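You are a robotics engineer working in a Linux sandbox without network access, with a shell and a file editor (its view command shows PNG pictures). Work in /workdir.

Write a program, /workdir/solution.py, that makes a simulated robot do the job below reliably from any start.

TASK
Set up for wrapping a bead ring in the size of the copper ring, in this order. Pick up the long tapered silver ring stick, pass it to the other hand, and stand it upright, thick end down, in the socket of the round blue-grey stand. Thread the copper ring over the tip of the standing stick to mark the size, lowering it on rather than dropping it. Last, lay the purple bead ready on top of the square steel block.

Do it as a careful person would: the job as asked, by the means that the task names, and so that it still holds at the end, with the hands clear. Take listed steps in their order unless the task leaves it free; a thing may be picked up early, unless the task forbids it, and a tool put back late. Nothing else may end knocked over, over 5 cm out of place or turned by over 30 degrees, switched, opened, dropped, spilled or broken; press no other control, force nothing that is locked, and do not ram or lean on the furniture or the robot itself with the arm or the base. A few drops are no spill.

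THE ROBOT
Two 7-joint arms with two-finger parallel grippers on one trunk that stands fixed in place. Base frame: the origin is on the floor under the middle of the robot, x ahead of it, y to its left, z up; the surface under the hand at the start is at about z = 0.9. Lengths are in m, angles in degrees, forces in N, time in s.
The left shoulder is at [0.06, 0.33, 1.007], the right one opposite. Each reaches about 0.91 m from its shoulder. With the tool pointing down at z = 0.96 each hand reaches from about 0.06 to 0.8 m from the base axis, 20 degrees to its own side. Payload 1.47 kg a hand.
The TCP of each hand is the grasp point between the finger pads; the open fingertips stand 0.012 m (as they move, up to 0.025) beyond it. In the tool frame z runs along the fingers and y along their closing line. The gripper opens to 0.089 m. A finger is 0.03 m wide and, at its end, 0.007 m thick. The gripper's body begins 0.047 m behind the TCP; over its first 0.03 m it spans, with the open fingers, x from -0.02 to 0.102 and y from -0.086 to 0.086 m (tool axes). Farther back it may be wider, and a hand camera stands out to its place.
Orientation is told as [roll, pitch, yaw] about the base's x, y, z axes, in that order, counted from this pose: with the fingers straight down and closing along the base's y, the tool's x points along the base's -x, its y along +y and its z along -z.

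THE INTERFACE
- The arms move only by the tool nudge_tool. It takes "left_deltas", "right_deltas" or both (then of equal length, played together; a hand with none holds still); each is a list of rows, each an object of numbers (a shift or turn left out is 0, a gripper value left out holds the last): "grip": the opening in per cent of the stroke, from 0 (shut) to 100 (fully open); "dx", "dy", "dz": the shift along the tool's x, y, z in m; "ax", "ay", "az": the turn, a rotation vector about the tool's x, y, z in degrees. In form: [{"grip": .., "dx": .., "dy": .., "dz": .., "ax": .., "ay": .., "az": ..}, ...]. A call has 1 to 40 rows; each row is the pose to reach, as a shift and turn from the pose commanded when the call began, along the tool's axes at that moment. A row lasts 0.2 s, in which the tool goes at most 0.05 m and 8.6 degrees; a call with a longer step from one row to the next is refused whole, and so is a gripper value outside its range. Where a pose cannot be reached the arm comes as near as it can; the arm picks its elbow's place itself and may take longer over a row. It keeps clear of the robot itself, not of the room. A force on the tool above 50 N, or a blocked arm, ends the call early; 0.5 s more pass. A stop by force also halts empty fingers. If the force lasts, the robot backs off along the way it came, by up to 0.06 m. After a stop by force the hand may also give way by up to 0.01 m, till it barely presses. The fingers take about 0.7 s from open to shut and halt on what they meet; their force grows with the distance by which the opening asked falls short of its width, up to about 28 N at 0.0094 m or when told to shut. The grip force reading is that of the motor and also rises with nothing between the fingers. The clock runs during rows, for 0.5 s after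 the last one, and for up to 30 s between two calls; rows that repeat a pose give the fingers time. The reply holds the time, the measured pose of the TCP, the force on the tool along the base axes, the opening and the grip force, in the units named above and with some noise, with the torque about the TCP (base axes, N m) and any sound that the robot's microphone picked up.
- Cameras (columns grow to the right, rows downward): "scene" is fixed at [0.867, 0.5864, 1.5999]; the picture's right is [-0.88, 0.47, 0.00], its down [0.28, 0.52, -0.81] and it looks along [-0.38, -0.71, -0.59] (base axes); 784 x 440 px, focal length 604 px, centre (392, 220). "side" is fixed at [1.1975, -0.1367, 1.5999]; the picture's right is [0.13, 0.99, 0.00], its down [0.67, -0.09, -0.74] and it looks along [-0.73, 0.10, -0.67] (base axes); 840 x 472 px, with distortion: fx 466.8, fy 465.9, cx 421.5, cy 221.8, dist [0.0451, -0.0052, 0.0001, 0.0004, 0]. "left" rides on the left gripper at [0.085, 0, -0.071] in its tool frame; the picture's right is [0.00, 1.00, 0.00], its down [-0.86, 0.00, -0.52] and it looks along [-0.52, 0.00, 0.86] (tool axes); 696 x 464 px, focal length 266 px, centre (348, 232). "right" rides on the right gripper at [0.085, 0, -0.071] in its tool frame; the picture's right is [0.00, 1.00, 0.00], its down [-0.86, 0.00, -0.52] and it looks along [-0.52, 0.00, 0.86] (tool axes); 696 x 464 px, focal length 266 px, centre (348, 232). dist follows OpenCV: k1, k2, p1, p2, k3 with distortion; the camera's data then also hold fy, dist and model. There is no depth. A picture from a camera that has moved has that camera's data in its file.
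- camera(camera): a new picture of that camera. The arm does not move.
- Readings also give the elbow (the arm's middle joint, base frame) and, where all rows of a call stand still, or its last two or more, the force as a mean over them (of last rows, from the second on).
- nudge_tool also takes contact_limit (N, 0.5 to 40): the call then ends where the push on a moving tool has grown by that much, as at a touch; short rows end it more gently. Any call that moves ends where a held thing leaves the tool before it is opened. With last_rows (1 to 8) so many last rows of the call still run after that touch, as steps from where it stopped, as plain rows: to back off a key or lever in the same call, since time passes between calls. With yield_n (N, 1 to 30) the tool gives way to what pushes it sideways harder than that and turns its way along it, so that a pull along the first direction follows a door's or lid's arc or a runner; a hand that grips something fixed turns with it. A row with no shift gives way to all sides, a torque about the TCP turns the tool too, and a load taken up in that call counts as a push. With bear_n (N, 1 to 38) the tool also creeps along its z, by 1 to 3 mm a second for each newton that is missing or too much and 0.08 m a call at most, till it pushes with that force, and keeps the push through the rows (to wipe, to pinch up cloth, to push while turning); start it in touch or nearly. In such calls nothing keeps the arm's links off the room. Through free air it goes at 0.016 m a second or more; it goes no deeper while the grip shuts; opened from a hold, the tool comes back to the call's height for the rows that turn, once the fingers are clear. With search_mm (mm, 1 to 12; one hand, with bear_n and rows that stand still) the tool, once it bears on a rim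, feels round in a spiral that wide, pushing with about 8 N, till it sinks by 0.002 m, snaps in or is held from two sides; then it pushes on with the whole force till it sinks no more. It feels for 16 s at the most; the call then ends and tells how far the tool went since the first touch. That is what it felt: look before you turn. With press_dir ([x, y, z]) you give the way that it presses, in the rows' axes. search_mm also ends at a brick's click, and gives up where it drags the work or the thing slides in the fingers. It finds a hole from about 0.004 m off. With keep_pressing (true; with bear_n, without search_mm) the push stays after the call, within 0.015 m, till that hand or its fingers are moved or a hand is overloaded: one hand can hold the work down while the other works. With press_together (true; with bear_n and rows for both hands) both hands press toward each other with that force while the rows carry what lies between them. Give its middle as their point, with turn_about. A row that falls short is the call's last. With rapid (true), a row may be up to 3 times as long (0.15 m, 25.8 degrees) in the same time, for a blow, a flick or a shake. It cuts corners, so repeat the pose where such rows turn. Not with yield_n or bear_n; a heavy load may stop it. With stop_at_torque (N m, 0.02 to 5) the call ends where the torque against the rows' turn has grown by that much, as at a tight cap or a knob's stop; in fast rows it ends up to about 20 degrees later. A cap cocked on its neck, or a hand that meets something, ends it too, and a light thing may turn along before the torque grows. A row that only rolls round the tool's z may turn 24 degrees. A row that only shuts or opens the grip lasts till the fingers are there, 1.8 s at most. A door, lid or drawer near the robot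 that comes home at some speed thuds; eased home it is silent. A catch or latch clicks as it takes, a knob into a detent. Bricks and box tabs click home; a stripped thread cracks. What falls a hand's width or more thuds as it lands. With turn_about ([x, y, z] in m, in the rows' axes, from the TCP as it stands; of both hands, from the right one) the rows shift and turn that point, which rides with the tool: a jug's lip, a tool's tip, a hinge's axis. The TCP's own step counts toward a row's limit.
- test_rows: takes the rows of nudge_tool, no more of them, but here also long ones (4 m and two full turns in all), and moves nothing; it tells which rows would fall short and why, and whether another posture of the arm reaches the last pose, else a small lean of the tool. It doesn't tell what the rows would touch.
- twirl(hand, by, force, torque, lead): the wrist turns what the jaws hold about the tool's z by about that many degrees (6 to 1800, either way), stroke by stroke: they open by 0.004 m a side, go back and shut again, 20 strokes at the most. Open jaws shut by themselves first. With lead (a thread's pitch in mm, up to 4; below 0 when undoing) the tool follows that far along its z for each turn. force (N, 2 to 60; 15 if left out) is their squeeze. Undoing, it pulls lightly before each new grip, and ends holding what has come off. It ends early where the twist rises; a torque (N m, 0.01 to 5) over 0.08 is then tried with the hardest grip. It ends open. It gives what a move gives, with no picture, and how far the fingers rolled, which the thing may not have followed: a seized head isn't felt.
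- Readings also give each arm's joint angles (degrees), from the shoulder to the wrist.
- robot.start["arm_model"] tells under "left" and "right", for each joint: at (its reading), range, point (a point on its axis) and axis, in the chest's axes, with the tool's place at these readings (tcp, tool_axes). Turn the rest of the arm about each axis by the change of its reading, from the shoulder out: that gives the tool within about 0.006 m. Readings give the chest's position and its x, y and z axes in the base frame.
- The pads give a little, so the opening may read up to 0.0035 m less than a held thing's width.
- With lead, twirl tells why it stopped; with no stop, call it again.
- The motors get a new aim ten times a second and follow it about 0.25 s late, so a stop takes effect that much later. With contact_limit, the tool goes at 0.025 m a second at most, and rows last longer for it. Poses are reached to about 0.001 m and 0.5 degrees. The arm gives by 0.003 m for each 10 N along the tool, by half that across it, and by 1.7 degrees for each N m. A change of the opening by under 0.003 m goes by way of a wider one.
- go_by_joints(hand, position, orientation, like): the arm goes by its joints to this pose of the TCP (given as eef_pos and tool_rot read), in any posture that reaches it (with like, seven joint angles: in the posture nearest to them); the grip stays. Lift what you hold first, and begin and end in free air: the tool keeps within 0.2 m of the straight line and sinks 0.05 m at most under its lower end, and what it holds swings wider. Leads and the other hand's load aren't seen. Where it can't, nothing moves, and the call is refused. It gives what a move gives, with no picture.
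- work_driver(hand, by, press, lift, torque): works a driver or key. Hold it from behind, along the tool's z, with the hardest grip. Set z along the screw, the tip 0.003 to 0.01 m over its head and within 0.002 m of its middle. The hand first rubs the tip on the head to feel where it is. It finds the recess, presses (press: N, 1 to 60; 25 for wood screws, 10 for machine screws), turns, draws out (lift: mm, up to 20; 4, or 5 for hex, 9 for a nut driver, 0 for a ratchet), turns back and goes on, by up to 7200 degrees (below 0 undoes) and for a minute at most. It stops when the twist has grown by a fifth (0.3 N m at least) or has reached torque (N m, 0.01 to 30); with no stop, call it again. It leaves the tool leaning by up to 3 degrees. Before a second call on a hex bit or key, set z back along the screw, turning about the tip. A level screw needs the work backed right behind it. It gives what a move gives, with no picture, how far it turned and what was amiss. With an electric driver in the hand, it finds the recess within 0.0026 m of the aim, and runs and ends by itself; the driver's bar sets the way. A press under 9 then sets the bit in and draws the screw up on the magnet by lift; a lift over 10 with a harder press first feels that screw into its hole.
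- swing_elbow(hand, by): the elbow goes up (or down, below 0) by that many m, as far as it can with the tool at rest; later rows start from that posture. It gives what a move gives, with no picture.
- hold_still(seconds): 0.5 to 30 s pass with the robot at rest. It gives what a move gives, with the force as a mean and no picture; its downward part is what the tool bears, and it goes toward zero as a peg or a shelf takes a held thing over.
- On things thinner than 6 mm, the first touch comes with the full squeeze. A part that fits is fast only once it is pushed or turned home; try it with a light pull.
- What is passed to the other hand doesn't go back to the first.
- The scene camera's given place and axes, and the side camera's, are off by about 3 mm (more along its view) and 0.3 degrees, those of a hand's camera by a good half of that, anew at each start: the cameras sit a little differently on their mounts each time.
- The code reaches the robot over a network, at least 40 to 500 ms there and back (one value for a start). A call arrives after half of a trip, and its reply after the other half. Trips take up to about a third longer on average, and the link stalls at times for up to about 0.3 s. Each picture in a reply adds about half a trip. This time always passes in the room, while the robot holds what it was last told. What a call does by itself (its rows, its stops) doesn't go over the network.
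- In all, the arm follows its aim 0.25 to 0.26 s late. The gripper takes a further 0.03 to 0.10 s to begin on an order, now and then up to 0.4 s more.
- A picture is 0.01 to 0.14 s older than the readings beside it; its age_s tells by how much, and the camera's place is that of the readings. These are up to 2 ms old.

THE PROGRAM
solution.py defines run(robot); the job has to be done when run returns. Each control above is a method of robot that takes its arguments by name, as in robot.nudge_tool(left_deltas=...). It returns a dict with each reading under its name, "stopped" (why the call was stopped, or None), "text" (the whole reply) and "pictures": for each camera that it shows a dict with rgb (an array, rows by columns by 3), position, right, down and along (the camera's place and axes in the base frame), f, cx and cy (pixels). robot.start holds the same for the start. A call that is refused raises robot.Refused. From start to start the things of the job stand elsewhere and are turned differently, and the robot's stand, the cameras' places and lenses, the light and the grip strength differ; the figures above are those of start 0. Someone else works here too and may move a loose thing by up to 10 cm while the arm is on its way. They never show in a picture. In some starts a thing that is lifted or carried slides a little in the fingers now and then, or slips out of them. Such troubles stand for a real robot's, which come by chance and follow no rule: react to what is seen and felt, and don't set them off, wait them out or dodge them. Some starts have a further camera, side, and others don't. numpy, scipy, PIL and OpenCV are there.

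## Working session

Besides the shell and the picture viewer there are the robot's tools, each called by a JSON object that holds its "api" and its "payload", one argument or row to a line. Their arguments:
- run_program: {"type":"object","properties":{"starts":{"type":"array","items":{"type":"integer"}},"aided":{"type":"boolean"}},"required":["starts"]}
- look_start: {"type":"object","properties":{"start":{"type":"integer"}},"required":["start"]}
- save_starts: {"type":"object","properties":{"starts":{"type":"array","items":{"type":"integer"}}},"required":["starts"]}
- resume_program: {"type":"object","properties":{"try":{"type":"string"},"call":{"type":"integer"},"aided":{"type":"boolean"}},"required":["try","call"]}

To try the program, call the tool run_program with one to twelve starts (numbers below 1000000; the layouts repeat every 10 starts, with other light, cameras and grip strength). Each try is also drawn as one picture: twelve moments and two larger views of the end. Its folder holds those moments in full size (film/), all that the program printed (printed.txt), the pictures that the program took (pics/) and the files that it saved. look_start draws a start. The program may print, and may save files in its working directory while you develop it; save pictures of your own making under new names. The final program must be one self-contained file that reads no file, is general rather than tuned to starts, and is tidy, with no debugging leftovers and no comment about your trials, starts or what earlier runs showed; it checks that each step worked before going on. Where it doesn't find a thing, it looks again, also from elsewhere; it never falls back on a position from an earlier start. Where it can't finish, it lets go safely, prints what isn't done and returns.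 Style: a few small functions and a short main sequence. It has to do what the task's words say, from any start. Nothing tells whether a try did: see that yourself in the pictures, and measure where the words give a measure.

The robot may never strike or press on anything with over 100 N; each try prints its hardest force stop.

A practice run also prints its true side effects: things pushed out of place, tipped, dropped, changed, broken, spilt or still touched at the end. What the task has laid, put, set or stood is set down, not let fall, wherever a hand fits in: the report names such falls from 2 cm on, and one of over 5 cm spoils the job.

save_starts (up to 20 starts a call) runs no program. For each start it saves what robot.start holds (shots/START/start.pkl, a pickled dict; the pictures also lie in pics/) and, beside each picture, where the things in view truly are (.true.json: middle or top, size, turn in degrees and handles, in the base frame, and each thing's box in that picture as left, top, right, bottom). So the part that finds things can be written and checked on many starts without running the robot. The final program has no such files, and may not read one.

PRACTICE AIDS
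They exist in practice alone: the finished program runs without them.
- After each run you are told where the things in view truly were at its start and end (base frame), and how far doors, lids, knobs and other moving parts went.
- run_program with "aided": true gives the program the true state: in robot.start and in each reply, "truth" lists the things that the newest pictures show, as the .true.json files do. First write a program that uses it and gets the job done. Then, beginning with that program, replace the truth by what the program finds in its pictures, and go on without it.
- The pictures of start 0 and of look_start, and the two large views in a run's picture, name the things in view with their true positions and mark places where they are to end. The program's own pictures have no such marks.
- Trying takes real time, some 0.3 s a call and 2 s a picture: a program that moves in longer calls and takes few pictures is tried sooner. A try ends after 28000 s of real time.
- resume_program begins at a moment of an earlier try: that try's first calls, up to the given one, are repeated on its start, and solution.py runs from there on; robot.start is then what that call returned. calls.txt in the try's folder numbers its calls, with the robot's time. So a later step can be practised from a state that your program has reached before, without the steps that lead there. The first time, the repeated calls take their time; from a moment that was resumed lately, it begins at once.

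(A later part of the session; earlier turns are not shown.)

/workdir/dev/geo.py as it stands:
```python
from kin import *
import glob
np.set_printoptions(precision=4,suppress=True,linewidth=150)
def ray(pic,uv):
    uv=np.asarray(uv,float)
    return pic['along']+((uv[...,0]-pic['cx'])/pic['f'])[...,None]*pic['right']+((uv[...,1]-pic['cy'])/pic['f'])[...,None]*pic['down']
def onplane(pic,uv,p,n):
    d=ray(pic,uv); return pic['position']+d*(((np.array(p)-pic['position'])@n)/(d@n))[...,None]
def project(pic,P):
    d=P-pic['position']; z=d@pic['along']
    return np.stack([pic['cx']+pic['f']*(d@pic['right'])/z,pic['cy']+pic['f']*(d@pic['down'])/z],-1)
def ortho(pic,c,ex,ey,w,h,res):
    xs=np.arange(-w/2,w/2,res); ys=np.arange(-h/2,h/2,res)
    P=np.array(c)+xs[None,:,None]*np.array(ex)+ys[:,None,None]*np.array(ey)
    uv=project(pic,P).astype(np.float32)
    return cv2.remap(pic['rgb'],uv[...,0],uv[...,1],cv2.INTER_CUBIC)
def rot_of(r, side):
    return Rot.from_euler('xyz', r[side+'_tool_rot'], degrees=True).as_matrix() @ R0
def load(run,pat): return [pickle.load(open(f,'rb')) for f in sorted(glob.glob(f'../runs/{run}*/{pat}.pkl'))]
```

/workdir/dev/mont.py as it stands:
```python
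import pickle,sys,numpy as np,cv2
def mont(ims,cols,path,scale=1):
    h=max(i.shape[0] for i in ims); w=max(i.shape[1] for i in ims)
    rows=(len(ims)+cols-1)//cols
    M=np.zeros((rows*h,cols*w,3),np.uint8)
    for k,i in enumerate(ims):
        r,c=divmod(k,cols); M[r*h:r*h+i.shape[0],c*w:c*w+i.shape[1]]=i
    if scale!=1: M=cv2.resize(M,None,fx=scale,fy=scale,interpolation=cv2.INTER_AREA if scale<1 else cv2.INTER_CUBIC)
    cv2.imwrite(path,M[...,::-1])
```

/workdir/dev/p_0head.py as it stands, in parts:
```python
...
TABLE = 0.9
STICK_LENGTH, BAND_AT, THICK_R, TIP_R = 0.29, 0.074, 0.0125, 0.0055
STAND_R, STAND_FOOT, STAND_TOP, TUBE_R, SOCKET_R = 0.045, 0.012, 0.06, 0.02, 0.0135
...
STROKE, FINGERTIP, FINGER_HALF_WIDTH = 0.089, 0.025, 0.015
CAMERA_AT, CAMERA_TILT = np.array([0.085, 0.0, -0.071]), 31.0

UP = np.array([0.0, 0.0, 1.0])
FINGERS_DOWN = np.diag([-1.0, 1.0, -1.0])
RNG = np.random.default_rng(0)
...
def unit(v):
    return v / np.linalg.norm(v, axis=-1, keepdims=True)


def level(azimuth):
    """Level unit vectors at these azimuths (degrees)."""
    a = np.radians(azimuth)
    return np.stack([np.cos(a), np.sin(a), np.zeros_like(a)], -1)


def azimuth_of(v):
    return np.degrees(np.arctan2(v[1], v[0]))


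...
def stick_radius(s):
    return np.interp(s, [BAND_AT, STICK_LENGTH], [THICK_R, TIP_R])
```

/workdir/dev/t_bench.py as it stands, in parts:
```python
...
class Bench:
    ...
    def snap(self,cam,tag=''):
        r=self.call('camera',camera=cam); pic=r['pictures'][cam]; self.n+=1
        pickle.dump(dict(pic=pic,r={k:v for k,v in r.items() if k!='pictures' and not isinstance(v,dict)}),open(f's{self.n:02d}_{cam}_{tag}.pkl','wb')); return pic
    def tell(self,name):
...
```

```bash
cd /workdir/runs/003_start0; grep -v -E '^(left_|left j|chest|right_(elbow|joint|eef|tool))' printed.txt | head -42 | cut -c1-260
```

```text
  go_by r t2.8 [0.538, -0.0702, 1.1682] [10.3, -1.0, -91.4] F [-0.4, -0.9, -0.4] T [0.01, 0.03, 0.02] w 0.0884 0.0 q [ 48  10 -20  74  -3  88 -60]  
  go_by r t5.1 [0.7398, -0.0864, 0.9999] [0.0, 15.1, 179.9] F [-0.9, -0.7, 0.6] T [-0.02, -0.01, 0.0] w 0.0884 0.1 q [ 30  44 -16  54   7  69  18]  
lean idx 0 5.491663217544556
  nudge r t6.7 [0.7405, -0.0855, 0.9991] [0.1, 15.1, 180.0] F [0.24, -0.01, 0.09] T [-0.02, 0.05, -0.01] w 0.0498 0.0 q [ 30  44 -16  53   7  69  18]  
  nudge r t7.8 [0.74, -0.0866, 1.0002] [0.1, 15.1, 180.0] F [-0.1, 0.22, 0.21] T [-0.02, 0.02, -0.01] w 0.0498 0.1 q [ 30  44 -16  54   7  69  18]  
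  nudge r t9.8 [0.7381, -0.0857, 0.9395] [-0.2, 14.7, 179.9] F [0.03, 0.17, 0.0] T [0.01, -0.03, 0.01] w 0.0498 0.1 q [ 31  44 -16  64   7  59  18]  
  nudge r t12.0 [0.7414, -0.0853, 0.9303] [0.1, 15.1, -180.0] F [0.15, 0.08, 0.0] T [0.0, -0.02, -0.02] w 0.0498 0.1 q [ 31  45 -16  64   7  58  18]  
  nudge r t13.7 [0.7415, -0.0855, 0.9305] [0.1, 15.2, -180.0] F [0.09, -0.29, -0.12] T [-0.04, -0.01, 0.01] w 0.0213 27.8 q [ 31  45 -16  64   7  58  18]  
TRUE ring stick [0.737, -0.085, 0.91] 90.0 92 [0.892, 0.929]
  nudge r t15.6 [0.7407, -0.0868, 1.0091] [0.1, 15.0, -180.0] F [-0.12, -0.08, -2.35] T [-0.02, 0.09, 0.0] w 0.0213 27.6 q [ 29  45 -16  51   6  71  18]  
time: 18.2
right_force: [0.1, -0.5, -3.2]
right_mean force: [-0.15, -0.06, -2.41]
right_wrist_torque: [0.04, 0.06, 0.01]
right_gripper_width: 0.0213
right_finger_force: 27.8
TRUE ring stick [0.736, -0.087, 0.989] 90.0 92 [0.971, 1.007]
carry lean 76.66720072619084
  go_by r t20.6 [0.6351, 0.0696, 1.069] [-38.5, -28.5, 154.2] F [-0.3, 0.5, -3.2] T [-0.04, 0.02, 0.02] w 0.0213 28.0 q [ 28  34 -10  66  53  73  43]  
  go_by r t22.2 [0.5999, 0.0797, 1.0994] [-0.4, -76.7, 90.6] F [0.2, 0.1, -2.4] T [-0.04, 0.02, 0.01] w 0.0213 27.3 q [26 22 -6 93 88 68 68]  
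6.244270086288452
  nudge r t23.4 [0.6013, 0.08, 1.0998] [-0.1, -76.6, 90.2] F [0.14, 0.35, -2.18] T [-0.05, -0.01, -0.01] w 0.0213 27.4 q [26 22 -6 93 88 68 68]  
foot [0.6009 0.0999 0.9599] [-0.0008  0.0012  1.    ]
TRUE ring stick [0.601, 0.099, 1.105] -8.0 4 [0.959, 1.25]
  nudge l t25.1 [0.3714, 0.125, 1.1802] [0.0, 0.0, 0.0] F [0.0, -0.24, -0.21] T [0.05, 0.0, -0.01] w 0.0601 0.1 q [  62  -18  -22   98   -7   98 -140]  
  go_by l t27.9 [0.4441, 0.1444, 1.1581] [8.5, 24.0, 96.2] F [0.4, 0.3, -0.1] T [-0.01, 0.02, 0.01] w 0.0601 0.0 q [ 44 -12 -28 101  20  89 -69]  
  go_by l t30.2 [0.547, 0.236, 1.1673] [48.9, -2.6, -163.9] F [-0.1, 0.4, 0.2] T [0.01, -0.02, -0.02] w 0.0601 0.0 q [ 32  -7 -39 104  45  79   2]  
  go_by l t32.2 [0.5863, 0.1831, 1.0465] [-0.4, -59.8, -79.7] F [0.0, -0.6, 0.6] T [-0.01, -0.01, -0.01] w 0.0601 0.2 q [ 30   9 -38 111  69  77  66]  
11.580623388290405
  nudge l t33.4 [0.5871, 0.1827, 1.0479] [0.6, -60.1, -80.6] F [-0.07, -0.07, -0.02] T [-0.01, 0.01, 0.0] w 0.0601 0.0 q [ 30   9 -38 111  69  76  65]  
  nudge l t37.9 [0.5991, 0.104, 1.0482] [-0.3, -59.8, -79.5] F [-0.17, 0.02, -0.09] T [0.0, 0.02, -0.02] w 0.0601 0.0 q [ 35  10 -32 109  73  68  70]  
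  nudge l t39.5 [0.5997, 0.1045, 1.0479] [-0.5, -59.8, -79.4] F [1.76, 0.4, 0.13] T [0.0, 0.03, -0.11] w 0.024 27.8 q [ 35  11 -32 109  73  68  70]  
TRUE ring stick [0.6, 0.099, 1.104] -8.0 4 [0.959, 1.25]
  nudge r t41.3 [0.6008, 0.0801, 1.1007] [1.4, -76.5, 88.6] F [-0.54, -0.17, 0.05] T [0.01, -0.01, -0.02] w 0.0596 0.0 q [26 22 -6 93 88 68 69]  
  nudge r t43.1 [0.6011, -0.0002, 1.0999] [0.8, -76.5, 88.9] F [-0.25, -0.03, 0.13] T [0.03, 0.0, 0.02] w 0.0596 0.0 q [19 18 -9 98 85 76 66]  
TRUE ring stick [0.6, 0.1, 1.104] -8.0 4 [0.959, 1.25]
foot [0.5993 0.0993 0.96  ]
  go_by r t46.2 [0.5125, -0.3137, 1.1845] [-10.6, -34.9, 99.4] F [-0.2, -0.6, -0.1] T [0.0, 0.0, -0.03] w 0.0596 0.2 q [  6  -4 -22  93  35  95  70]  
  go_by r t48.0 [0.1985, -0.6202, 1.2505] [-0.1, -0.3, 60.2] F [0.5, -0.6, -0.3] T [0.01, -0.06, -0.01] w 0.0596 0.2 q [ -6 -27 -36  87 -16 114  74]  
  go_by l t49.7 [0.3527, 0.0828, 1.0779] [0.1, -59.6, -130.0] F [0.7, 0.4, -2.2] T [-0.02, -0.01, 0.03] w 0.024 28.1 q [ 36  -6 -25 118  48 100  56]  
  nudge l t50.9 [0.3542, 0.0819, 1.0775] [0.3, -59.6, -130.3] F [0.02, 0.19, -2.31] T [-0.02, 0.01, 0.01] w 0.024 27.8 q [ 36  -5 -25 118  48 100  55]  
  go_by r t53.4 [0.4425, -0.3174, 1.1591] [-2.8, -20.9, 102.8] F [0.8, 0.9, -0.3] T [0.02, 0.0, -0.01] w 0.0596 0.1 q [  4 -14 -13 101  18  97  71]  
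```

View /workdir/runs/003_start0/film.png

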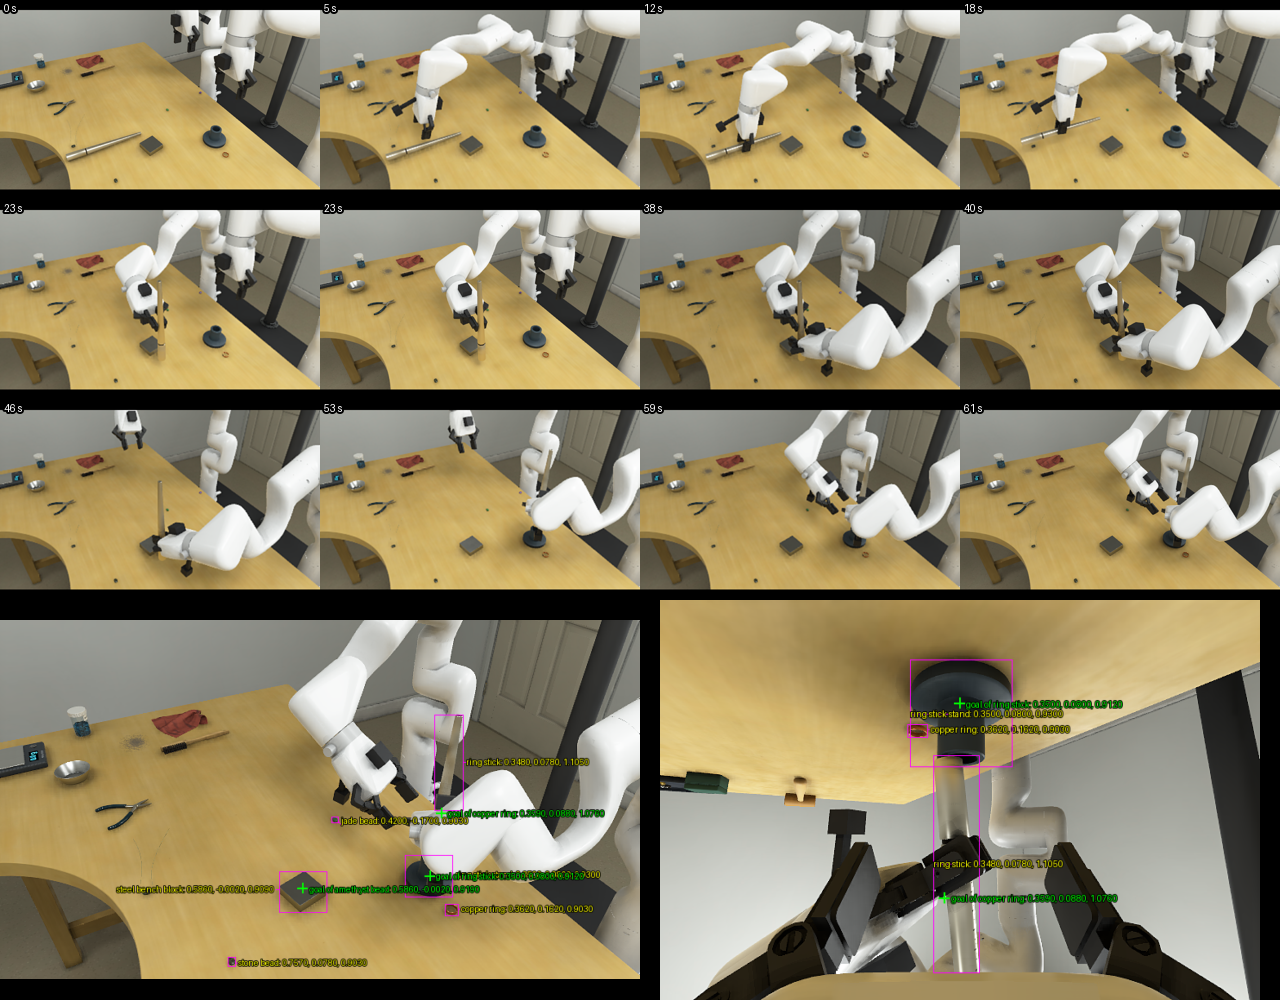

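```bash
cd /workdir/dev; ls ../runs/003_start0/*.pkl | xargs -n1 basename | tr '\n' ' '; python3 -c "
from geo import *
from mont import mont
I=[s['pic']['rgb'] for p in ('s03*','s06*','s10*','s11*','s14*','s15*') for s in load('003',p)]
mont(I,2,'a.png')
"
```

```text
s01_right_hover.pkl s02_right_down.pkl s03_right_shut.pkl s04_right_lifted.pkl s05_scene_held.pkl s06_left_pre_take.pkl s07_right_pre_take.pkl s08_scene_both.pkl s09_side_both.pkl s10_right_taken.pkl s11_left_taken.pkl s12_right_over.pkl s13_left_over.pkl s14_right_near.pkl s15_left_near.pkl s16_right_in.pkl 
```

View /workdir/dev/a.png

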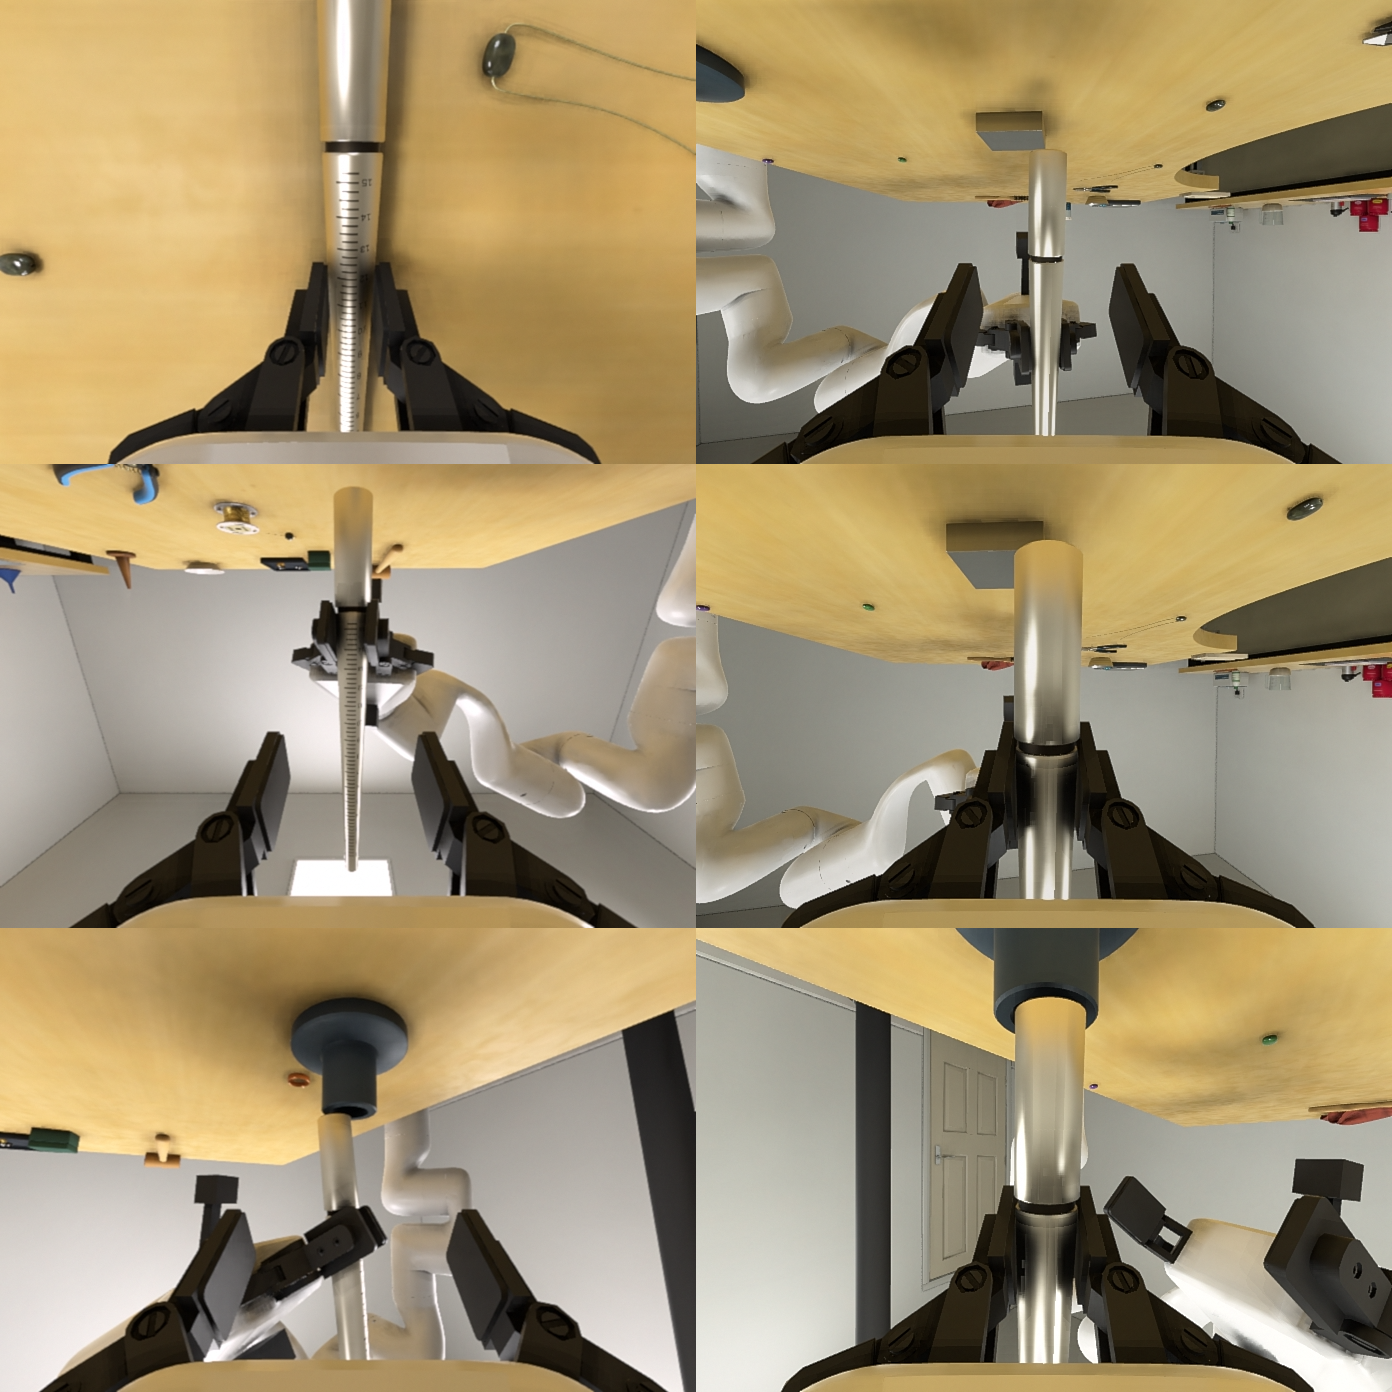

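```bash
cd /workdir/dev; python3 -c "
from geo import *
from mont import mont
out=[]
for i,c in ((0,'left'),(2,'right'),(6,'right')):
    im=pickle.load(open(f'../shots/{i}/start.pkl','rb'))['pictures'][c]['rgb']
    g=(255*(im[265:425,150:275]/255.)**.55).astype(np.uint8)
    out.append(cv2.resize(g,None,fx=4,fy=4,interpolation=cv2.INTER_CUBIC))
mont(out,3,'a.png')
V=[]
for i in range(20):
    s=pickle.load(open(f'../shots/{i}/start.pkl','rb'))
    for side in ('left','right'):
        R=rot_of(s,side); pic=s['pictures'][side]
        V.append(np.r_[R.T@(pic['position']-s[side+'_eef_pos']),R.T@pic['along'],s[side+'_gripper_width']])
V=np.array(V); print(V.mean(0),V.std(0))
"
```

```text
[ 0.085  -0.     -0.071  -0.5171  0.0002  0.8559  0.0888] [0.0008 0.0009 0.0007 0.0008 0.001  0.0005 0.0002]
```

View /workdir/dev/a.png

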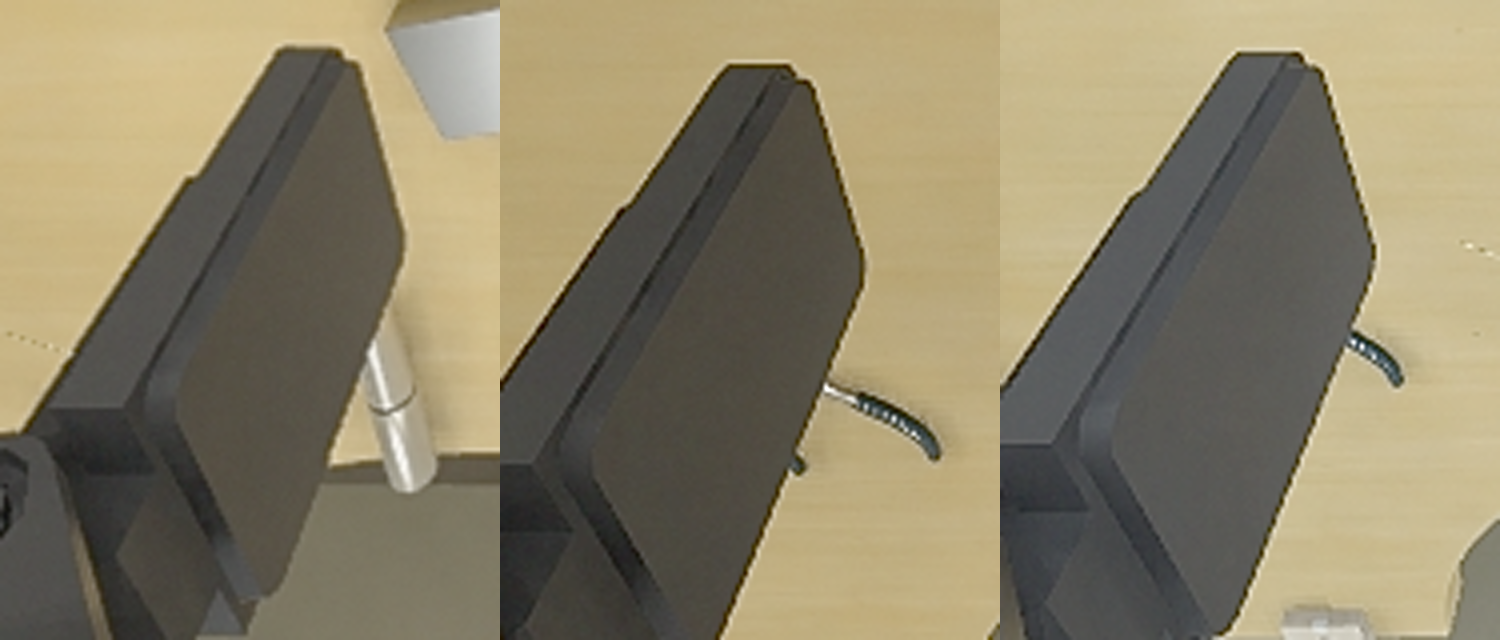

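{"api": "save_starts", "payload": {
  "starts": [20,21,22,23,24,25,26,27,28,29,30,31,32,33,34,35,36,37,38,39]
}}

```text
shots/20: start.pkl, pics/000_scene.true.json, pics/000_right.true.json, pics/000_left.true.json, pics/000_side.true.json
shots/21: start.pkl, pics/000_scene.true.json, pics/000_right.true.json, pics/000_left.true.json, pics/000_side.true.json
shots/22: start.pkl, pics/000_scene.true.json, pics/000_right.true.json, pics/000_left.true.json, pics/000_side.true.json
shots/23: start.pkl, pics/000_scene.true.json, pics/000_right.true.json, pics/000_left.true.json, pics/000_side.true.json
shots/24: start.pkl, pics/000_scene.true.json, pics/000_right.true.json, pics/000_left.true.json, pics/000_side.true.json
shots/25: start.pkl, pics/000_scene.true.json, pics/000_right.true.json, pics/000_left.true.json, pics/000_side.true.json
shots/26: start.pkl, pics/000_scene.true.json, pics/000_right.true.json, pics/000_left.true.json, pics/000_side.true.json
shots/27: start.pkl, pics/000_scene.true.json, pics/000_right.true.json, pics/000_left.true.json, pics/000_side.true.json
shots/28: start.pkl, pics/000_scene.true.json, pics/000_right.true.json, pics/000_left.true.json, pics/000_side.true.json
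shots/29: start.pkl, pics/000_scene.true.json, pics/000_right.true.json, pics/000_left.true.json, pics/000_side.true.json
shots/30: start.pkl, pics/000_scene.true.json, pics/000_right.true.json, pics/000_left.true.json, pics/000_side.true.json
shots/31: start.pkl, pics/000_scene.true.json, pics/000_right.true.json, pics/000_left.true.json, pics/000_side.true.json
shots/32: start.pkl, pics/000_scene.true.json, pics/000_right.true.json, pics/000_left.true.json, pics/000_side.true.json
shots/33: start.pkl, pics/000_scene.true.json, pics/000_right.true.json, pics/000_left.true.json, pics/000_side.true.json
shots/34: start.pkl, pics/000_scene.true.json, pics/000_right.true.json, pics/000_left.true.json, pics/000_side.true.json
shots/35: start.pkl, pics/000_scene.true.json, pics/000_right.true.json, pics/000_left.true.json, pics/000_side.true.json
shots/36: start.pkl, pics/000_scene.true.json, pics/000_right.true.json, pics/000_left.true.json, pics/000_side.true.json
shots/37: start.pkl, pics/000_scene.true.json, pics/000_right.true.json, pics/000_left.true.json, pics/000_side.true.json
shots/38: start.pkl, pics/000_scene.true.json, pics/000_right.true.json, pics/000_left.true.json, pics/000_side.true.json
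shots/39: start.pkl, pics/000_scene.true.json, pics/000_right.true.json, pics/000_left.true.json, pics/000_side.true.json
```

```bash
cd /workdir/dev; cat > p_1see.py <<'EOF'
# ---------------------------------------------------------------- pictures

class Picture:
    """A picture with its camera, for looking up what is seen at points of the base frame."""

    def __init__(self, data):
        self.rgb = cv2.GaussianBlur(data["rgb"].astype(np.float32), (0, 0), 0.6)
        self.eye = np.array(data["position"], float)
        self.axes = unit(np.array([data["right"], data["down"], data["along"]], float))
        self.focal = np.array([data["f"], data.get("fy", data["f"])])
        self.centre = np.array([data["cx"], data["cy"]]) - 0.5
        self.k1, self.k2 = data.get("dist", (0.0, 0.0))[:2]

    def pixels(self, points):
        seen = (points - self.eye) @ self.axes.T
        xy = seen[..., :2] / np.maximum(seen[..., 2:], 1e-3)
        r2 = np.minimum(np.sum(xy ** 2, -1, keepdims=True), 4.0)
        return xy * (1 + self.k1 * r2 + self.k2 * r2 ** 2) * self.focal + self.centre

    def sample(self, image, uv):
        """The image's values at these pixels; beyond its border they are 0."""
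        flat = np.clip(uv, -9, 9999).reshape(-1, uv.shape[-2], 2).astype(np.float32)
        return cv2.remap(image, flat, None, cv2.INTER_LINEAR).reshape(uv.shape[:-1] + image.shape[2:])

    def across(self, image, curves, offsets):
        """The image's values at these offsets in pixels to the right of the curves (..., points, 3)."""
        uv = self.pixels(curves)
        normal = unit(np.gradient(uv, axis=-2) + 1e-9)[..., ::-1] * [-1, 1]
        inside = np.all((uv > 3) & (uv < np.array(image.shape[1::-1]) - 4), -1)
        inside = inside[..., None] if image.ndim == 3 else inside
        return [self.sample(image, uv + offset * normal) * inside for offset in offsets]


def search(score, guess, spread, rounds=14, count=300):
    """The values that score best near a guess, and their score; score(rows, reach) blurs over reach pixels."""
    mean, cover = np.array(guess, float), np.diag(np.square(spread))
    for reach in np.linspace(2.5, 1.0, rounds):
        rows = RNG.multivariate_normal(mean, cover, count)
        best = rows[np.argsort(score(rows, reach))[-count // 8:]]
        mean, cover = best.mean(0), 0.75 * np.cov(best.T) + 0.25 * cover
    return mean, float(score(mean[None], 1.0)[0])


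def circle(centres, radius, angles, u=level(0.0), v=level(90.0)):
    """Points at these angles (radians) on circles in the planes of u and v."""
    angles = angles[..., None]
    return centres[..., None, :] + radius * (np.cos(angles) * u[..., None, :] + np.sin(angles) * v[..., None, :])


def camera_shift(picture, R, width):
    """How far a hand camera sits from its stated place, in tool axes, judged by where its open fingers appear."""
    edges = np.array(FINGER_EDGES) + [0, width / 2, 0]
    edges = np.concatenate([edges, edges[:, ::-1] * [1, -1, 1]])
    curves = picture.eye + (np.linspace(edges[:, 0], edges[:, 1], 8, axis=1) - CAMERA_AT) @ R.T
    grey = picture.rgb.mean(-1)

    def score(shifts, reach):
        outside, inside = picture.across(grey, curves - (shifts @ R.T)[:, None, None], (-reach, reach))
        return np.mean(outside - inside, (1, 2))

    return search(score, np.zeros(3), [0.002] * 3)[0]


def fit_stand(picture, guess, spread):
    """The middle of the stand's foot on the table, from the outline of its foot and of its socket."""
    grey = np.sqrt(picture.rgb[..., :2].mean(-1))
    toward = np.radians(azimuth_of(picture.eye - guess))
    half = np.linspace(-1.35, 1.35, 24)

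    def score(rows, reach):
        foot = np.c_[rows, np.full(len(rows), TABLE)]
        curves = np.stack([circle(foot, STAND_R, toward + half),
                           circle(foot + STAND_FOOT * UP, STAND_R, toward + np.pi + half),
                           circle(foot + STAND_TOP * UP, SOCKET_R, toward + half),
                           circle(foot + STAND_TOP * UP, SOCKET_R, toward + np.pi + half)], 1)
        inside, outside = picture.across(grey, curves, (-reach, reach))
        return np.mean(np.tanh((outside - inside) / [[3.0], [3.0], [1.5], [1.5]]), (1, 2))

    place, quality = search(score, guess[:2], [spread] * 2)
    return np.r_[place, TABLE], quality


EOF
cat > cal.py <<'EOF'
import pickle,json,glob,time
exec(open('p_0head.py').read()); exec(open('p_1see.py').read())
np.set_printoptions(precision=2,suppress=True,linewidth=150)
FINGER_EDGES=np.array([[[0.016,0.007,0.003],[0.016,0.007,0.010]],[[0.016,0.006,0.012],[0.016,0.003,0.012]],
  [[0.010,0,0.011],[-0.010,0,0.011]],[[-0.015,0,0.007],[-0.015,0,-0.012]]])
rot_of=lambda r,side: Rotation.from_euler('xyz', r[side+'_tool_rot'], degrees=True).as_matrix() @ FINGERS_DOWN
S=[pickle.load(open(f'../shots/{i}/start.pkl','rb')) for i in range(40)]
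stands=[(.35,.08),(.4,-.07),(.35,.08),(.4,.43),(.4,.03),(.35,.08),(.35,.08),(.4,-.07),(.35,.08),(.4,-.07)]
for it in range(3):
  sh=[];res=[];E=[]
  for i,s in enumerate(S):
    for side in ('left','right'):
        pic=Picture(s['pictures'][side]); R=rot_of(s,side); w=s[side+'_gripper_width']
        d=camera_shift(pic,R,w); sh.append(d)
        e=FINGER_EDGES+[0,w/2,0]; e=np.concatenate([e,e[:,::-1]*[1,-1,1]])
        cur=pic.eye+(np.linspace(e[:,0],e[:,1],8,axis=1)-CAMERA_AT-d)@R.T
        offs=np.arange(-4,4.01,.1); g=pic.rgb.mean(-1)
        prof=np.array(pic.across(g,cur,offs-.7))-np.array(pic.across(g,cur,offs+.7))
        res.append(offs[prof.mean(-1).argmax(0)])
        T=np.r_[stands[i%10],.9]; eye=pic.eye.copy(); row=[]
        for ey in (eye,eye+R@d,s[side+'_eef_pos']+R@(CAMERA_AT+d)):
            pic.eye=ey; p,qq=fit_stand(pic,T,.003); row+=list((p-T)[:2]*1000)
        E.append(row+[qq])
  sh=np.array(sh)*1000; res=np.array(res); E=np.array(E)
  print('shift',sh.mean(0),sh.std(0),np.abs(sh).max(0)); print('res',np.median(res,0),res.std(0)); print('stand',E.mean(0),E.std(0),E[:,-1].min())
  r=np.median(res,0); r=(r[:4]+r[4:])/2
  # move each edge in its own free coordinate to cancel the residual, then recentre
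  for k,ax in enumerate((1,2,2,0)):
      e=FINGER_EDGES[k]+[0,.0444,0]; pic.eye=CAMERA_AT.copy(); pic.axes=np.array([[0,1,0],[-.8559,0,-.5171],[-.5171,0,.8559]])
      uv=pic.pixels(e); n=unit(uv[1]-uv[0])[::-1]*[-1,1]; dd=(pic.pixels(e+np.eye(3)[ax]*.001)-uv).mean(0)@n
      FINGER_EDGES[k,:,ax]+=r[k]/dd*.001
  FINGER_EDGES-=sh.mean(0)*[1,0,1]/1000
  print(np.round(FINGER_EDGES,4).tolist())
EOF
python3 cal.py
```

```text
shift [0.51 0.2  1.64] [ 3.46 12.36  3.05] [19.25 52.63  9.09]
res [ 0.2  -0.05 -0.15  0.    0.4   0.05 -0.3   0.2 ] [1.94 2.23 2.08 2.2  2.25 2.24 2.09 2.52]
stand [-0.21  0.65 -1.08  0.74 -1.02  0.66  0.71] [ 2.03  2.06  3.13 10.83  3.14 10.84  0.21] 0.04415546066469633
[[[0.0155, 0.0071, 0.0014], [0.0155, 0.0071, 0.0084]], [[0.0155, 0.006, 0.0104], [0.0155, 0.003, 0.0104]], [[0.0095, 0.0, 0.0092], [-0.0105, 0.0, 0.0092]], [[-0.0156, 0.0, 0.0054], [-0.0156, 0.0, -0.0136]]]
shift [-0.07  0.73  1.27] [ 2.99 13.14  3.16] [10.27 40.62 12.05]
res [ 0.4   0.2   0.05  0.    0.    0.2  -0.2   0.2 ] [2.18 2.27 2.1  2.26 2.22 2.24 2.14 2.31]
stand [-0.2   0.66 -0.64  0.58 -0.69  0.28  0.71] [ 2.04  2.06  3.24 10.93  3.09 10.9   0.22] 0.0164699491634276
[[[0.0156, 0.0072, 0.0001], [0.0156, 0.0072, 0.0071]], [[0.0156, 0.006, 0.0092], [0.0156, 0.003, 0.0092]], [[0.0096, 0.0, 0.0079], [-0.0104, 0.0, 0.0079]], [[-0.0156, 0.0, 0.0041], [-0.0156, 0.0, -0.0149]]]
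shift [0.08 2.1  0.81] [ 3.3  11.4   3.01] [11.82 22.89  9.07]
res [ 0.3   0.1  -0.2   0.2   0.35  0.2  -0.3  -0.2 ] [2.25 2.42 2.07 2.44 2.13 2.09 2.14 2.52]
stand [-0.2   0.65 -0.27  0.78 -0.11  0.85  0.72] [ 2.03  2.06  3.69 10.77  3.71 11.21  0.21] 0.12462736681797626
[[[0.0155, 0.0074, -0.0007], [0.0155, 0.0074, 0.0063]], [[0.0155, 0.006, 0.0085], [0.0155, 0.003, 0.0085]], [[0.0095, 0.0, 0.0068], [-0.0105, 0.0, 0.0068]], [[-0.0157, 0.0, 0.0033], [-0.0157, 0.0, -0.0157]]]
```

```bash
cd /workdir/dev; sed -i 's/        outside, inside = picture.across(grey, curves - /        inside, outside = picture.across(grey, curves - /' p_1see.py; sed -i 's/prof=np.array(pic.across(g,cur,offs-.7))-np.array(pic.across(g,cur,offs+.7))/prof=np.array(pic.across(g,cur,offs+.7))-np.array(pic.across(g,cur,offs-.7))/' cal.py; python3 - <<'EOF'
import re
s=open('p_1see.py').read()
print(s[s.index('def fit_stand'):])
EOF
python3 cal.py
```

```text
def fit_stand(picture, guess, spread):
    """The middle of the stand's foot on the table, from the outline of its foot and of its socket."""
    grey = np.sqrt(picture.rgb[..., :2].mean(-1))
    toward = np.radians(azimuth_of(picture.eye - guess))
    half = np.linspace(-1.35, 1.35, 24)

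    def score(rows, reach):
        foot = np.c_[rows, np.full(len(rows), TABLE)]
        curves = np.stack([circle(foot, STAND_R, toward + half),
                           circle(foot + STAND_FOOT * UP, STAND_R, toward + np.pi + half),
                           circle(foot + STAND_TOP * UP, SOCKET_R, toward + half),
                           circle(foot + STAND_TOP * UP, SOCKET_R, toward + np.pi + half)], 1)
        inside, outside = picture.across(grey, curves, (-reach, reach))
        return np.mean(np.tanh((outside - inside) / [[3.0], [3.0], [1.5], [1.5]]), (1, 2))

    place, quality = search(score, guess[:2], [spread] * 2)
    return np.r_[place, TABLE], quality



shift [ 0.09 -0.15  2.26] [1.55 1.06 1.95] [4.28 2.83 7.5 ]
res [ 0.2 -1.   1.4 -1.1  0.4 -0.8  1.4 -1.1] [0.14 0.39 0.34 0.23 0.19 0.41 0.45 0.24]
stand [-0.21  0.65 -0.85 -0.13 -0.8  -0.41  0.79] [2.03 2.06 1.18 1.39 0.81 1.17 0.11] 0.11262692460278534
[[[0.0159, 0.0071, 0.0007], [0.0159, 0.0071, 0.0077]], [[0.0159, 0.006, 0.0092], [0.0159, 0.003, 0.0092]], [[0.0099, 0.0, 0.0099], [-0.0101, 0.0, 0.0099]], [[-0.014, 0.0, 0.0047], [-0.014, 0.0, -0.0143]]]
shift [-0.03 -0.14  0.04] [1.53 1.05 1.91] [3.96 2.82 4.94]
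res [-0.1  0.   0.   0.   0.   0.1  0.   0. ] [0.16 0.29 0.16 0.19 0.16 0.52 0.28 0.19]
stand [-0.2   0.66 -0.15  0.44 -0.09  0.17  0.8 ] [2.04 2.06 1.21 1.31 0.84 0.88 0.11] 0.11921361016132533
[[[0.0159, 0.0071, 0.0007], [0.0159, 0.0071, 0.0077]], [[0.0159, 0.006, 0.0092], [0.0159, 0.003, 0.0092]], [[0.0099, 0.0, 0.0099], [-0.0101, 0.0, 0.0099]], [[-0.014, 0.0, 0.0047], [-0.014, 0.0, -0.0143]]]
shift [-0.01 -0.14  0.02] [1.53 1.05 1.91] [4.   2.83 4.95]
res [-0.05  0.    0.    0.    0.    0.1   0.1   0.  ] [0.15 0.29 0.15 0.18 0.16 0.51 0.28 0.2 ]
stand [-0.2   0.65 -0.16  0.45 -0.11  0.17  0.8 ] [2.03 2.06 1.22 1.31 0.85 0.87 0.11] 0.11887734738255491
[[[0.016, 0.0071, 0.0007], [0.016, 0.0071, 0.0077]], [[0.016, 0.006, 0.0092], [0.016, 0.003, 0.0092]], [[0.01, 0.0, 0.0099], [-0.01, 0.0, 0.0099]], [[-0.014, 0.0, 0.0047], [-0.014, 0.0, -0.0143]]]
```

```bash
cd /workdir/dev
python3 - <<'EOF'
s=open('p_0head.py').read()
s=s.replace('''CAMERA_AT, CAMERA_TILT = np.array([0.085, 0.0, -0.071]), 31.0
''','''
# In tool axes: the hand camera's place, its right, down and viewing directions, and straight edges of an open finger.
CAMERA_AT = np.array([0.085, 0.0, -0.071])
CAMERA_AXES = np.array([[0.0, 1.0, 0.0], [-0.8559, 0.0, -0.5171], [-0.5171, 0.0, 0.8559]])
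FINGER_EDGES = np.array([[[0.016, 0.0071, 0.0007], [0.016, 0.0071, 0.0077]], [[0.016, 0.006, 0.0092], [0.016, 0.003, 0.0092]],
                         [[0.01, 0.0, 0.0099], [-0.01, 0.0, 0.0099]], [[-0.014, 0.0, 0.0047], [-0.014, 0.0, -0.0143]]])
''')
open('p_0head.py','w').write(s)
s=open('p_1see.py').read()
s+='''def stick_score(picture, foot, axis, reach):
    """How well sticks with these feet and axes fit a picture: their sides, their ends and their black band."""
    toward = picture.eye - foot
    toward -= axis * np.sum(toward * axis, -1, keepdims=True)
    u = unit(toward)
    v = np.cross(axis, u)
    rim = lambda s, angles: circle(foot + s * axis, stick_radius(s), angles, u, v)
    front = np.linspace(-1.25, 1.25, 12)

    def outline(curves):
        inner, outer, beyond = picture.across(picture.rgb, curves, (-reach, reach, 3 * reach))
        step = lambda a, b: np.linalg.norm((a - b).reshape(len(foot), -1, 4, 3).mean(2), axis=-1)
        edge = step(inner, outer)
        return np.mean((edge - 0.7 * step(outer, beyond)) / (edge + 12), 1)

    s = np.linspace(0.002, STICK_LENGTH - 0.002, 64)[:, None]
    lean = THICK_R / np.linalg.norm(toward, axis=-1)[:, None, None]
    middle = foot[:, None] + s * axis[:, None] + stick_radius(s) * lean * u[:, None]
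    aside = stick_radius(s) * np.sqrt(1 - np.minimum(lean, 0.9) ** 2) * v[:, None]
    sides = outline(np.stack([middle + aside, (middle - aside)[:, ::-1]], 1))
    below, band, above = (picture.sample(picture.rgb, picture.pixels(rim(BAND_AT + d, front))).mean(-1)
                          for d in (-0.0045, 0, 0.0045))
    dark = np.mean((np.minimum(below, above) - band) / (np.minimum(below, above) + band + 30), 1)
    return 2 * sides + 0.7 * outline(rim(0.0, front)) + 0.3 * outline(rim(STICK_LENGTH, -front)) + dark


def fit_stick(pictures, foot, axis, pivot, spread):
    """The stick's foot and axis near a guess; spread gives, for the place at pivot, three shifts (vectors) and two turns."""
    spread = np.array(spread)
    place = foot + pivot * axis

    def poses(rows):
        axes = unit(axis + rows[:, 3:] @ spread[3:])
        return place + rows[:, :3] @ spread[:3] - pivot * axes, axes

    def score(rows, reach):
        return np.mean([stick_score(picture, *poses(rows), reach) for picture in pictures], 0) - 0.003 * np.sum(rows ** 2, 1)

    best, quality = max((search(score, np.zeros(5), np.ones(5), 20) for _ in range(3)), key=lambda found: found[1])
    (foot,), (axis,) = poses(best[None])
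    return foot, axis, quality


'''
open('p_1see.py','w').write(s)
EOF
cat > off.py <<'EOF'
import pickle,json,glob,time
exec(open('p_0head.py').read()); exec(open('p_1see.py').read())
from mont import mont
np.set_printoptions(precision=4,suppress=True,linewidth=170)
rot_of=lambda r,side: Rotation.from_euler('xyz', r[side+'_tool_rot'], degrees=True).as_matrix() @ FINGERS_DOWN
def load(run,pat): return [pickle.load(open(f,'rb')) for f in sorted(glob.glob(f'../runs/{run}*/{pat}.pkl'))]
def hand(data,r,side,shift=np.zeros(3)):
    pic=Picture(data); R=rot_of(r,side); pic.eye=r[side+'_eef_pos']+R@(CAMERA_AT+shift); pic.axes=CAMERA_AXES@R.T; pic.raw=data['rgb']; pic.R=R; return pic
def shifts(i):
    s=pickle.load(open(f'../shots/{i}/start.pkl','rb'))
    return {side:camera_shift(hand(s['pictures'][side],s,side),rot_of(s,side),s[side+'_gripper_width']) for side in ('left','right')}
def draw(pic,curves,box=None,k=2):
    im=cv2.resize(pic.raw,None,fx=k,fy=k,interpolation=cv2.INTER_CUBIC)
    for c in curves:
        for u,v in (pic.pixels(c)+.5)*k-.5:
            if abs(u)<5000 and abs(v)<5000: cv2.circle(im,(int(round(u)),int(round(v))),1,(255,0,255),-1)
    return im if box is None else im[box[1]*k:box[3]*k,box[0]*k:box[2]*k]
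def stick_curves(pic,foot,axis):
    t=pic.eye-foot; t-=axis*(t@axis); u=unit(t); v=np.cross(axis,u); s=np.linspace(0,.29,40)[:,None]; l=THICK_R/np.linalg.norm(t)
    return [foot+s*axis+stick_radius(s)*(l*u+g*np.sqrt(1-l*l)*v) for g in (-1,1)]+[circle(foot+x*axis,stick_radius(x),np.linspace(-1.4,1.4,9),u,v) for x in (0,BAND_AT,.29)]
EOF
python3 -c "
exec(open('off.py').read())
sh=shifts(0); print(sh); out=[]
for a,b in (('s12*','s13*'),('s14*','s15*')):
    A=load('003',a)[0]; B=load('003',b)[0]
    pa,pb=hand(A['pic'],A['r'],'right',sh['right']),hand(B['pic'],B['r'],'left',sh['left'])
    print([fit_stand(p,np.array([.35,.08,.9]),.003) for p in (pa,pb)])
    R=pb.R; g=B['r']['left_eef_pos']+R@[0,0,.005]; f=unit(R[:,2]*[1,1,0])
    for k in range(3):
        t=time.time(); foot,ax,q=fit_stick([pa,pb],g-.085*UP,UP,.085,[.004*f,.001*R[:,1],.004*UP,.07*f,.015*R[:,1]]); print(foot,ax,q,foot+.145*ax,time.time()-t)
    out+=[draw(p,stick_curves(p,foot,ax),(270,0,430,464)) for p in (pa,pb)]
mont(out,4,'a.png')
"
```

```text
{'left': array([ 0.0003, -0.001 , -0.0002]), 'right': array([ 0.0041, -0.0014, -0.0021])}Traceback (most recent call last):
  File "<string>", line 6, in <module>
    pa,pb=hand(A['pic'],A['r'],'right',sh['right']),hand(B['pic'],B['r'],'left',sh['left'])
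          ~~~~^^^^^^^^^^^^^^^^^^^^^^^^^^^^^^^^^^^^^
  File "<string>", line 8, in hand
  File "<string>", line 5, in <lambda>
KeyError: 'right_tool_rot'
```

View /workdir/dev/a.png

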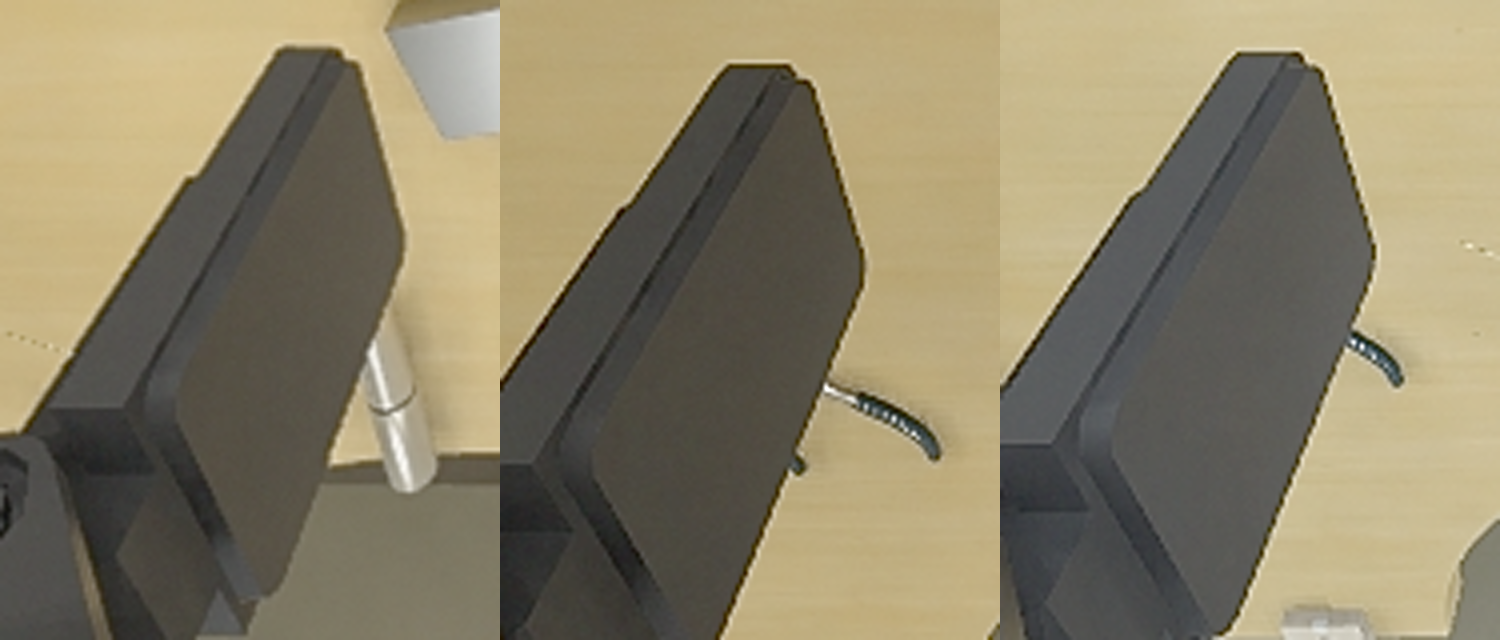

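```bash
cd /workdir/dev; sed -i "s/r={k:v for k,v in r.items() if k!='pictures' and not isinstance(v,dict)}/r={k:v for k,v in self.readings.items() if k!='pictures' and not isinstance(v,dict)}/" t_bench.py
python3 -c "
exec(open('off.py').read())
sh=shifts(0); out=[]
print(load('003','s12*')[0]['r'])
for a,b,lp,lr in (('s12*','s13*',[0.3542,0.0819,1.0775],[0.3,-59.6,-130.3]),('s14*','s15*',[0.3539,0.0829,1.0538],[-0.6,-59.6,-129.5])):
    r=dict(left_eef_pos=lp,left_tool_rot=lr,right_eef_pos=[0.3891,0.0112,1.0475],right_tool_rot=[0.0,-50.1,120.1])
    A=load('003',a)[0]; B=load('003',b)[0]
    pa,pb=hand(A['pic'],r,'right',sh['right']),hand(B['pic'],r,'left',sh['left'])
    print([fit_stand(p,np.array([.35,.08,.9]),.003) for p in (pa,pb)])
    R=pb.R; g=lp+R@[0,0,.005]; f=unit(R[:,2]*[1,1,0])
    for k in range(3):
        t=time.time(); foot,ax,q=fit_stick([pa,pb],g-.085*UP,UP,.085,[.004*f,.001*R[:,1],.004*UP,.07*f,.015*R[:,1]]); print(foot,ax,q,foot+.145*ax,time.time()-t)
    out+=[draw(p,stick_curves(p,foot,ax),(270,0,430,464)) for p in (pa,pb)]
mont(out,4,'a.png')
" | cut -c1-600
```

```text
{'stopped': None, 'text': 'taken', 'taken': '', 'truth': [{'name': 'ring stick', 'centre': [0.349, 0.078, 1.132], 'size': [0.025, 0.025, 0.29], 'yaw': -60.0, 'tilt': 6, 'foot_top_z': [0.986, 1.277]}, {'name': 'ring stick stand socket', 'top': [0.35, 0.08, 0.912], 'size': [0.027, 0.027], 'yaw': -90.0}, {'name': 'copper ring', 'centre': [0.362, 0.162, 0.903], 'size': [0.023, 0.023, 0.006], 'yaw': -112.0, 'tilt': 0, 'foot_top_z': [0.9, 0.906]}, {'name': 'amethyst bead', 'centre': [0.206, -0.213, 0.903], 'size': [0.015, 0.011, 0.006], 'yaw': -151.0, 'tilt': 0, 'foot_top_z': [0.9, 0.906]}, {'name':
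[(array([0.3488, 0.0812, 0.9   ]), 0.6799771079006018), (array([0.3501, 0.0801, 0.9   ]), 0.21498561671606284)]
[0.36   0.0862 0.9828] [-0.0749 -0.06    0.9954] 0.7615700825954284 [0.3491 0.0775 1.1271] 3.829153299331665
[0.3602 0.0865 0.983 ] [-0.077  -0.0599  0.9952] 0.7831231871244471 [0.349  0.0778 1.1273] 3.1952106952667236
[0.3609 0.0842 0.9831] [-0.0834 -0.0401  0.9957] 0.7588877165359036 [0.3488 0.0784 1.1275] 3.25830340385437
[(array([0.3487, 0.0808, 0.9   ]), 0.5754615334568897), (array([0.3562, 0.0836, 0.9   ]), 0.12866731342886703)]
[0.3594 0.0863 0.959 ] [-0.0731 -0.0529  0.9959] 0.8638535339375863 [0.3488 0.0786 1.1034] 3.9029808044433594
[0.3594 0.0863 0.959 ] [-0.0736 -0.0533  0.9959] 0.8621358864319061 [0.3487 0.0786 1.1034] 3.1549794673919678
[0.3594 0.0863 0.959 ] [-0.0733 -0.0534  0.9959] 0.861071134665474 [0.3488 0.0786 1.1034] 3.145699977874756
```

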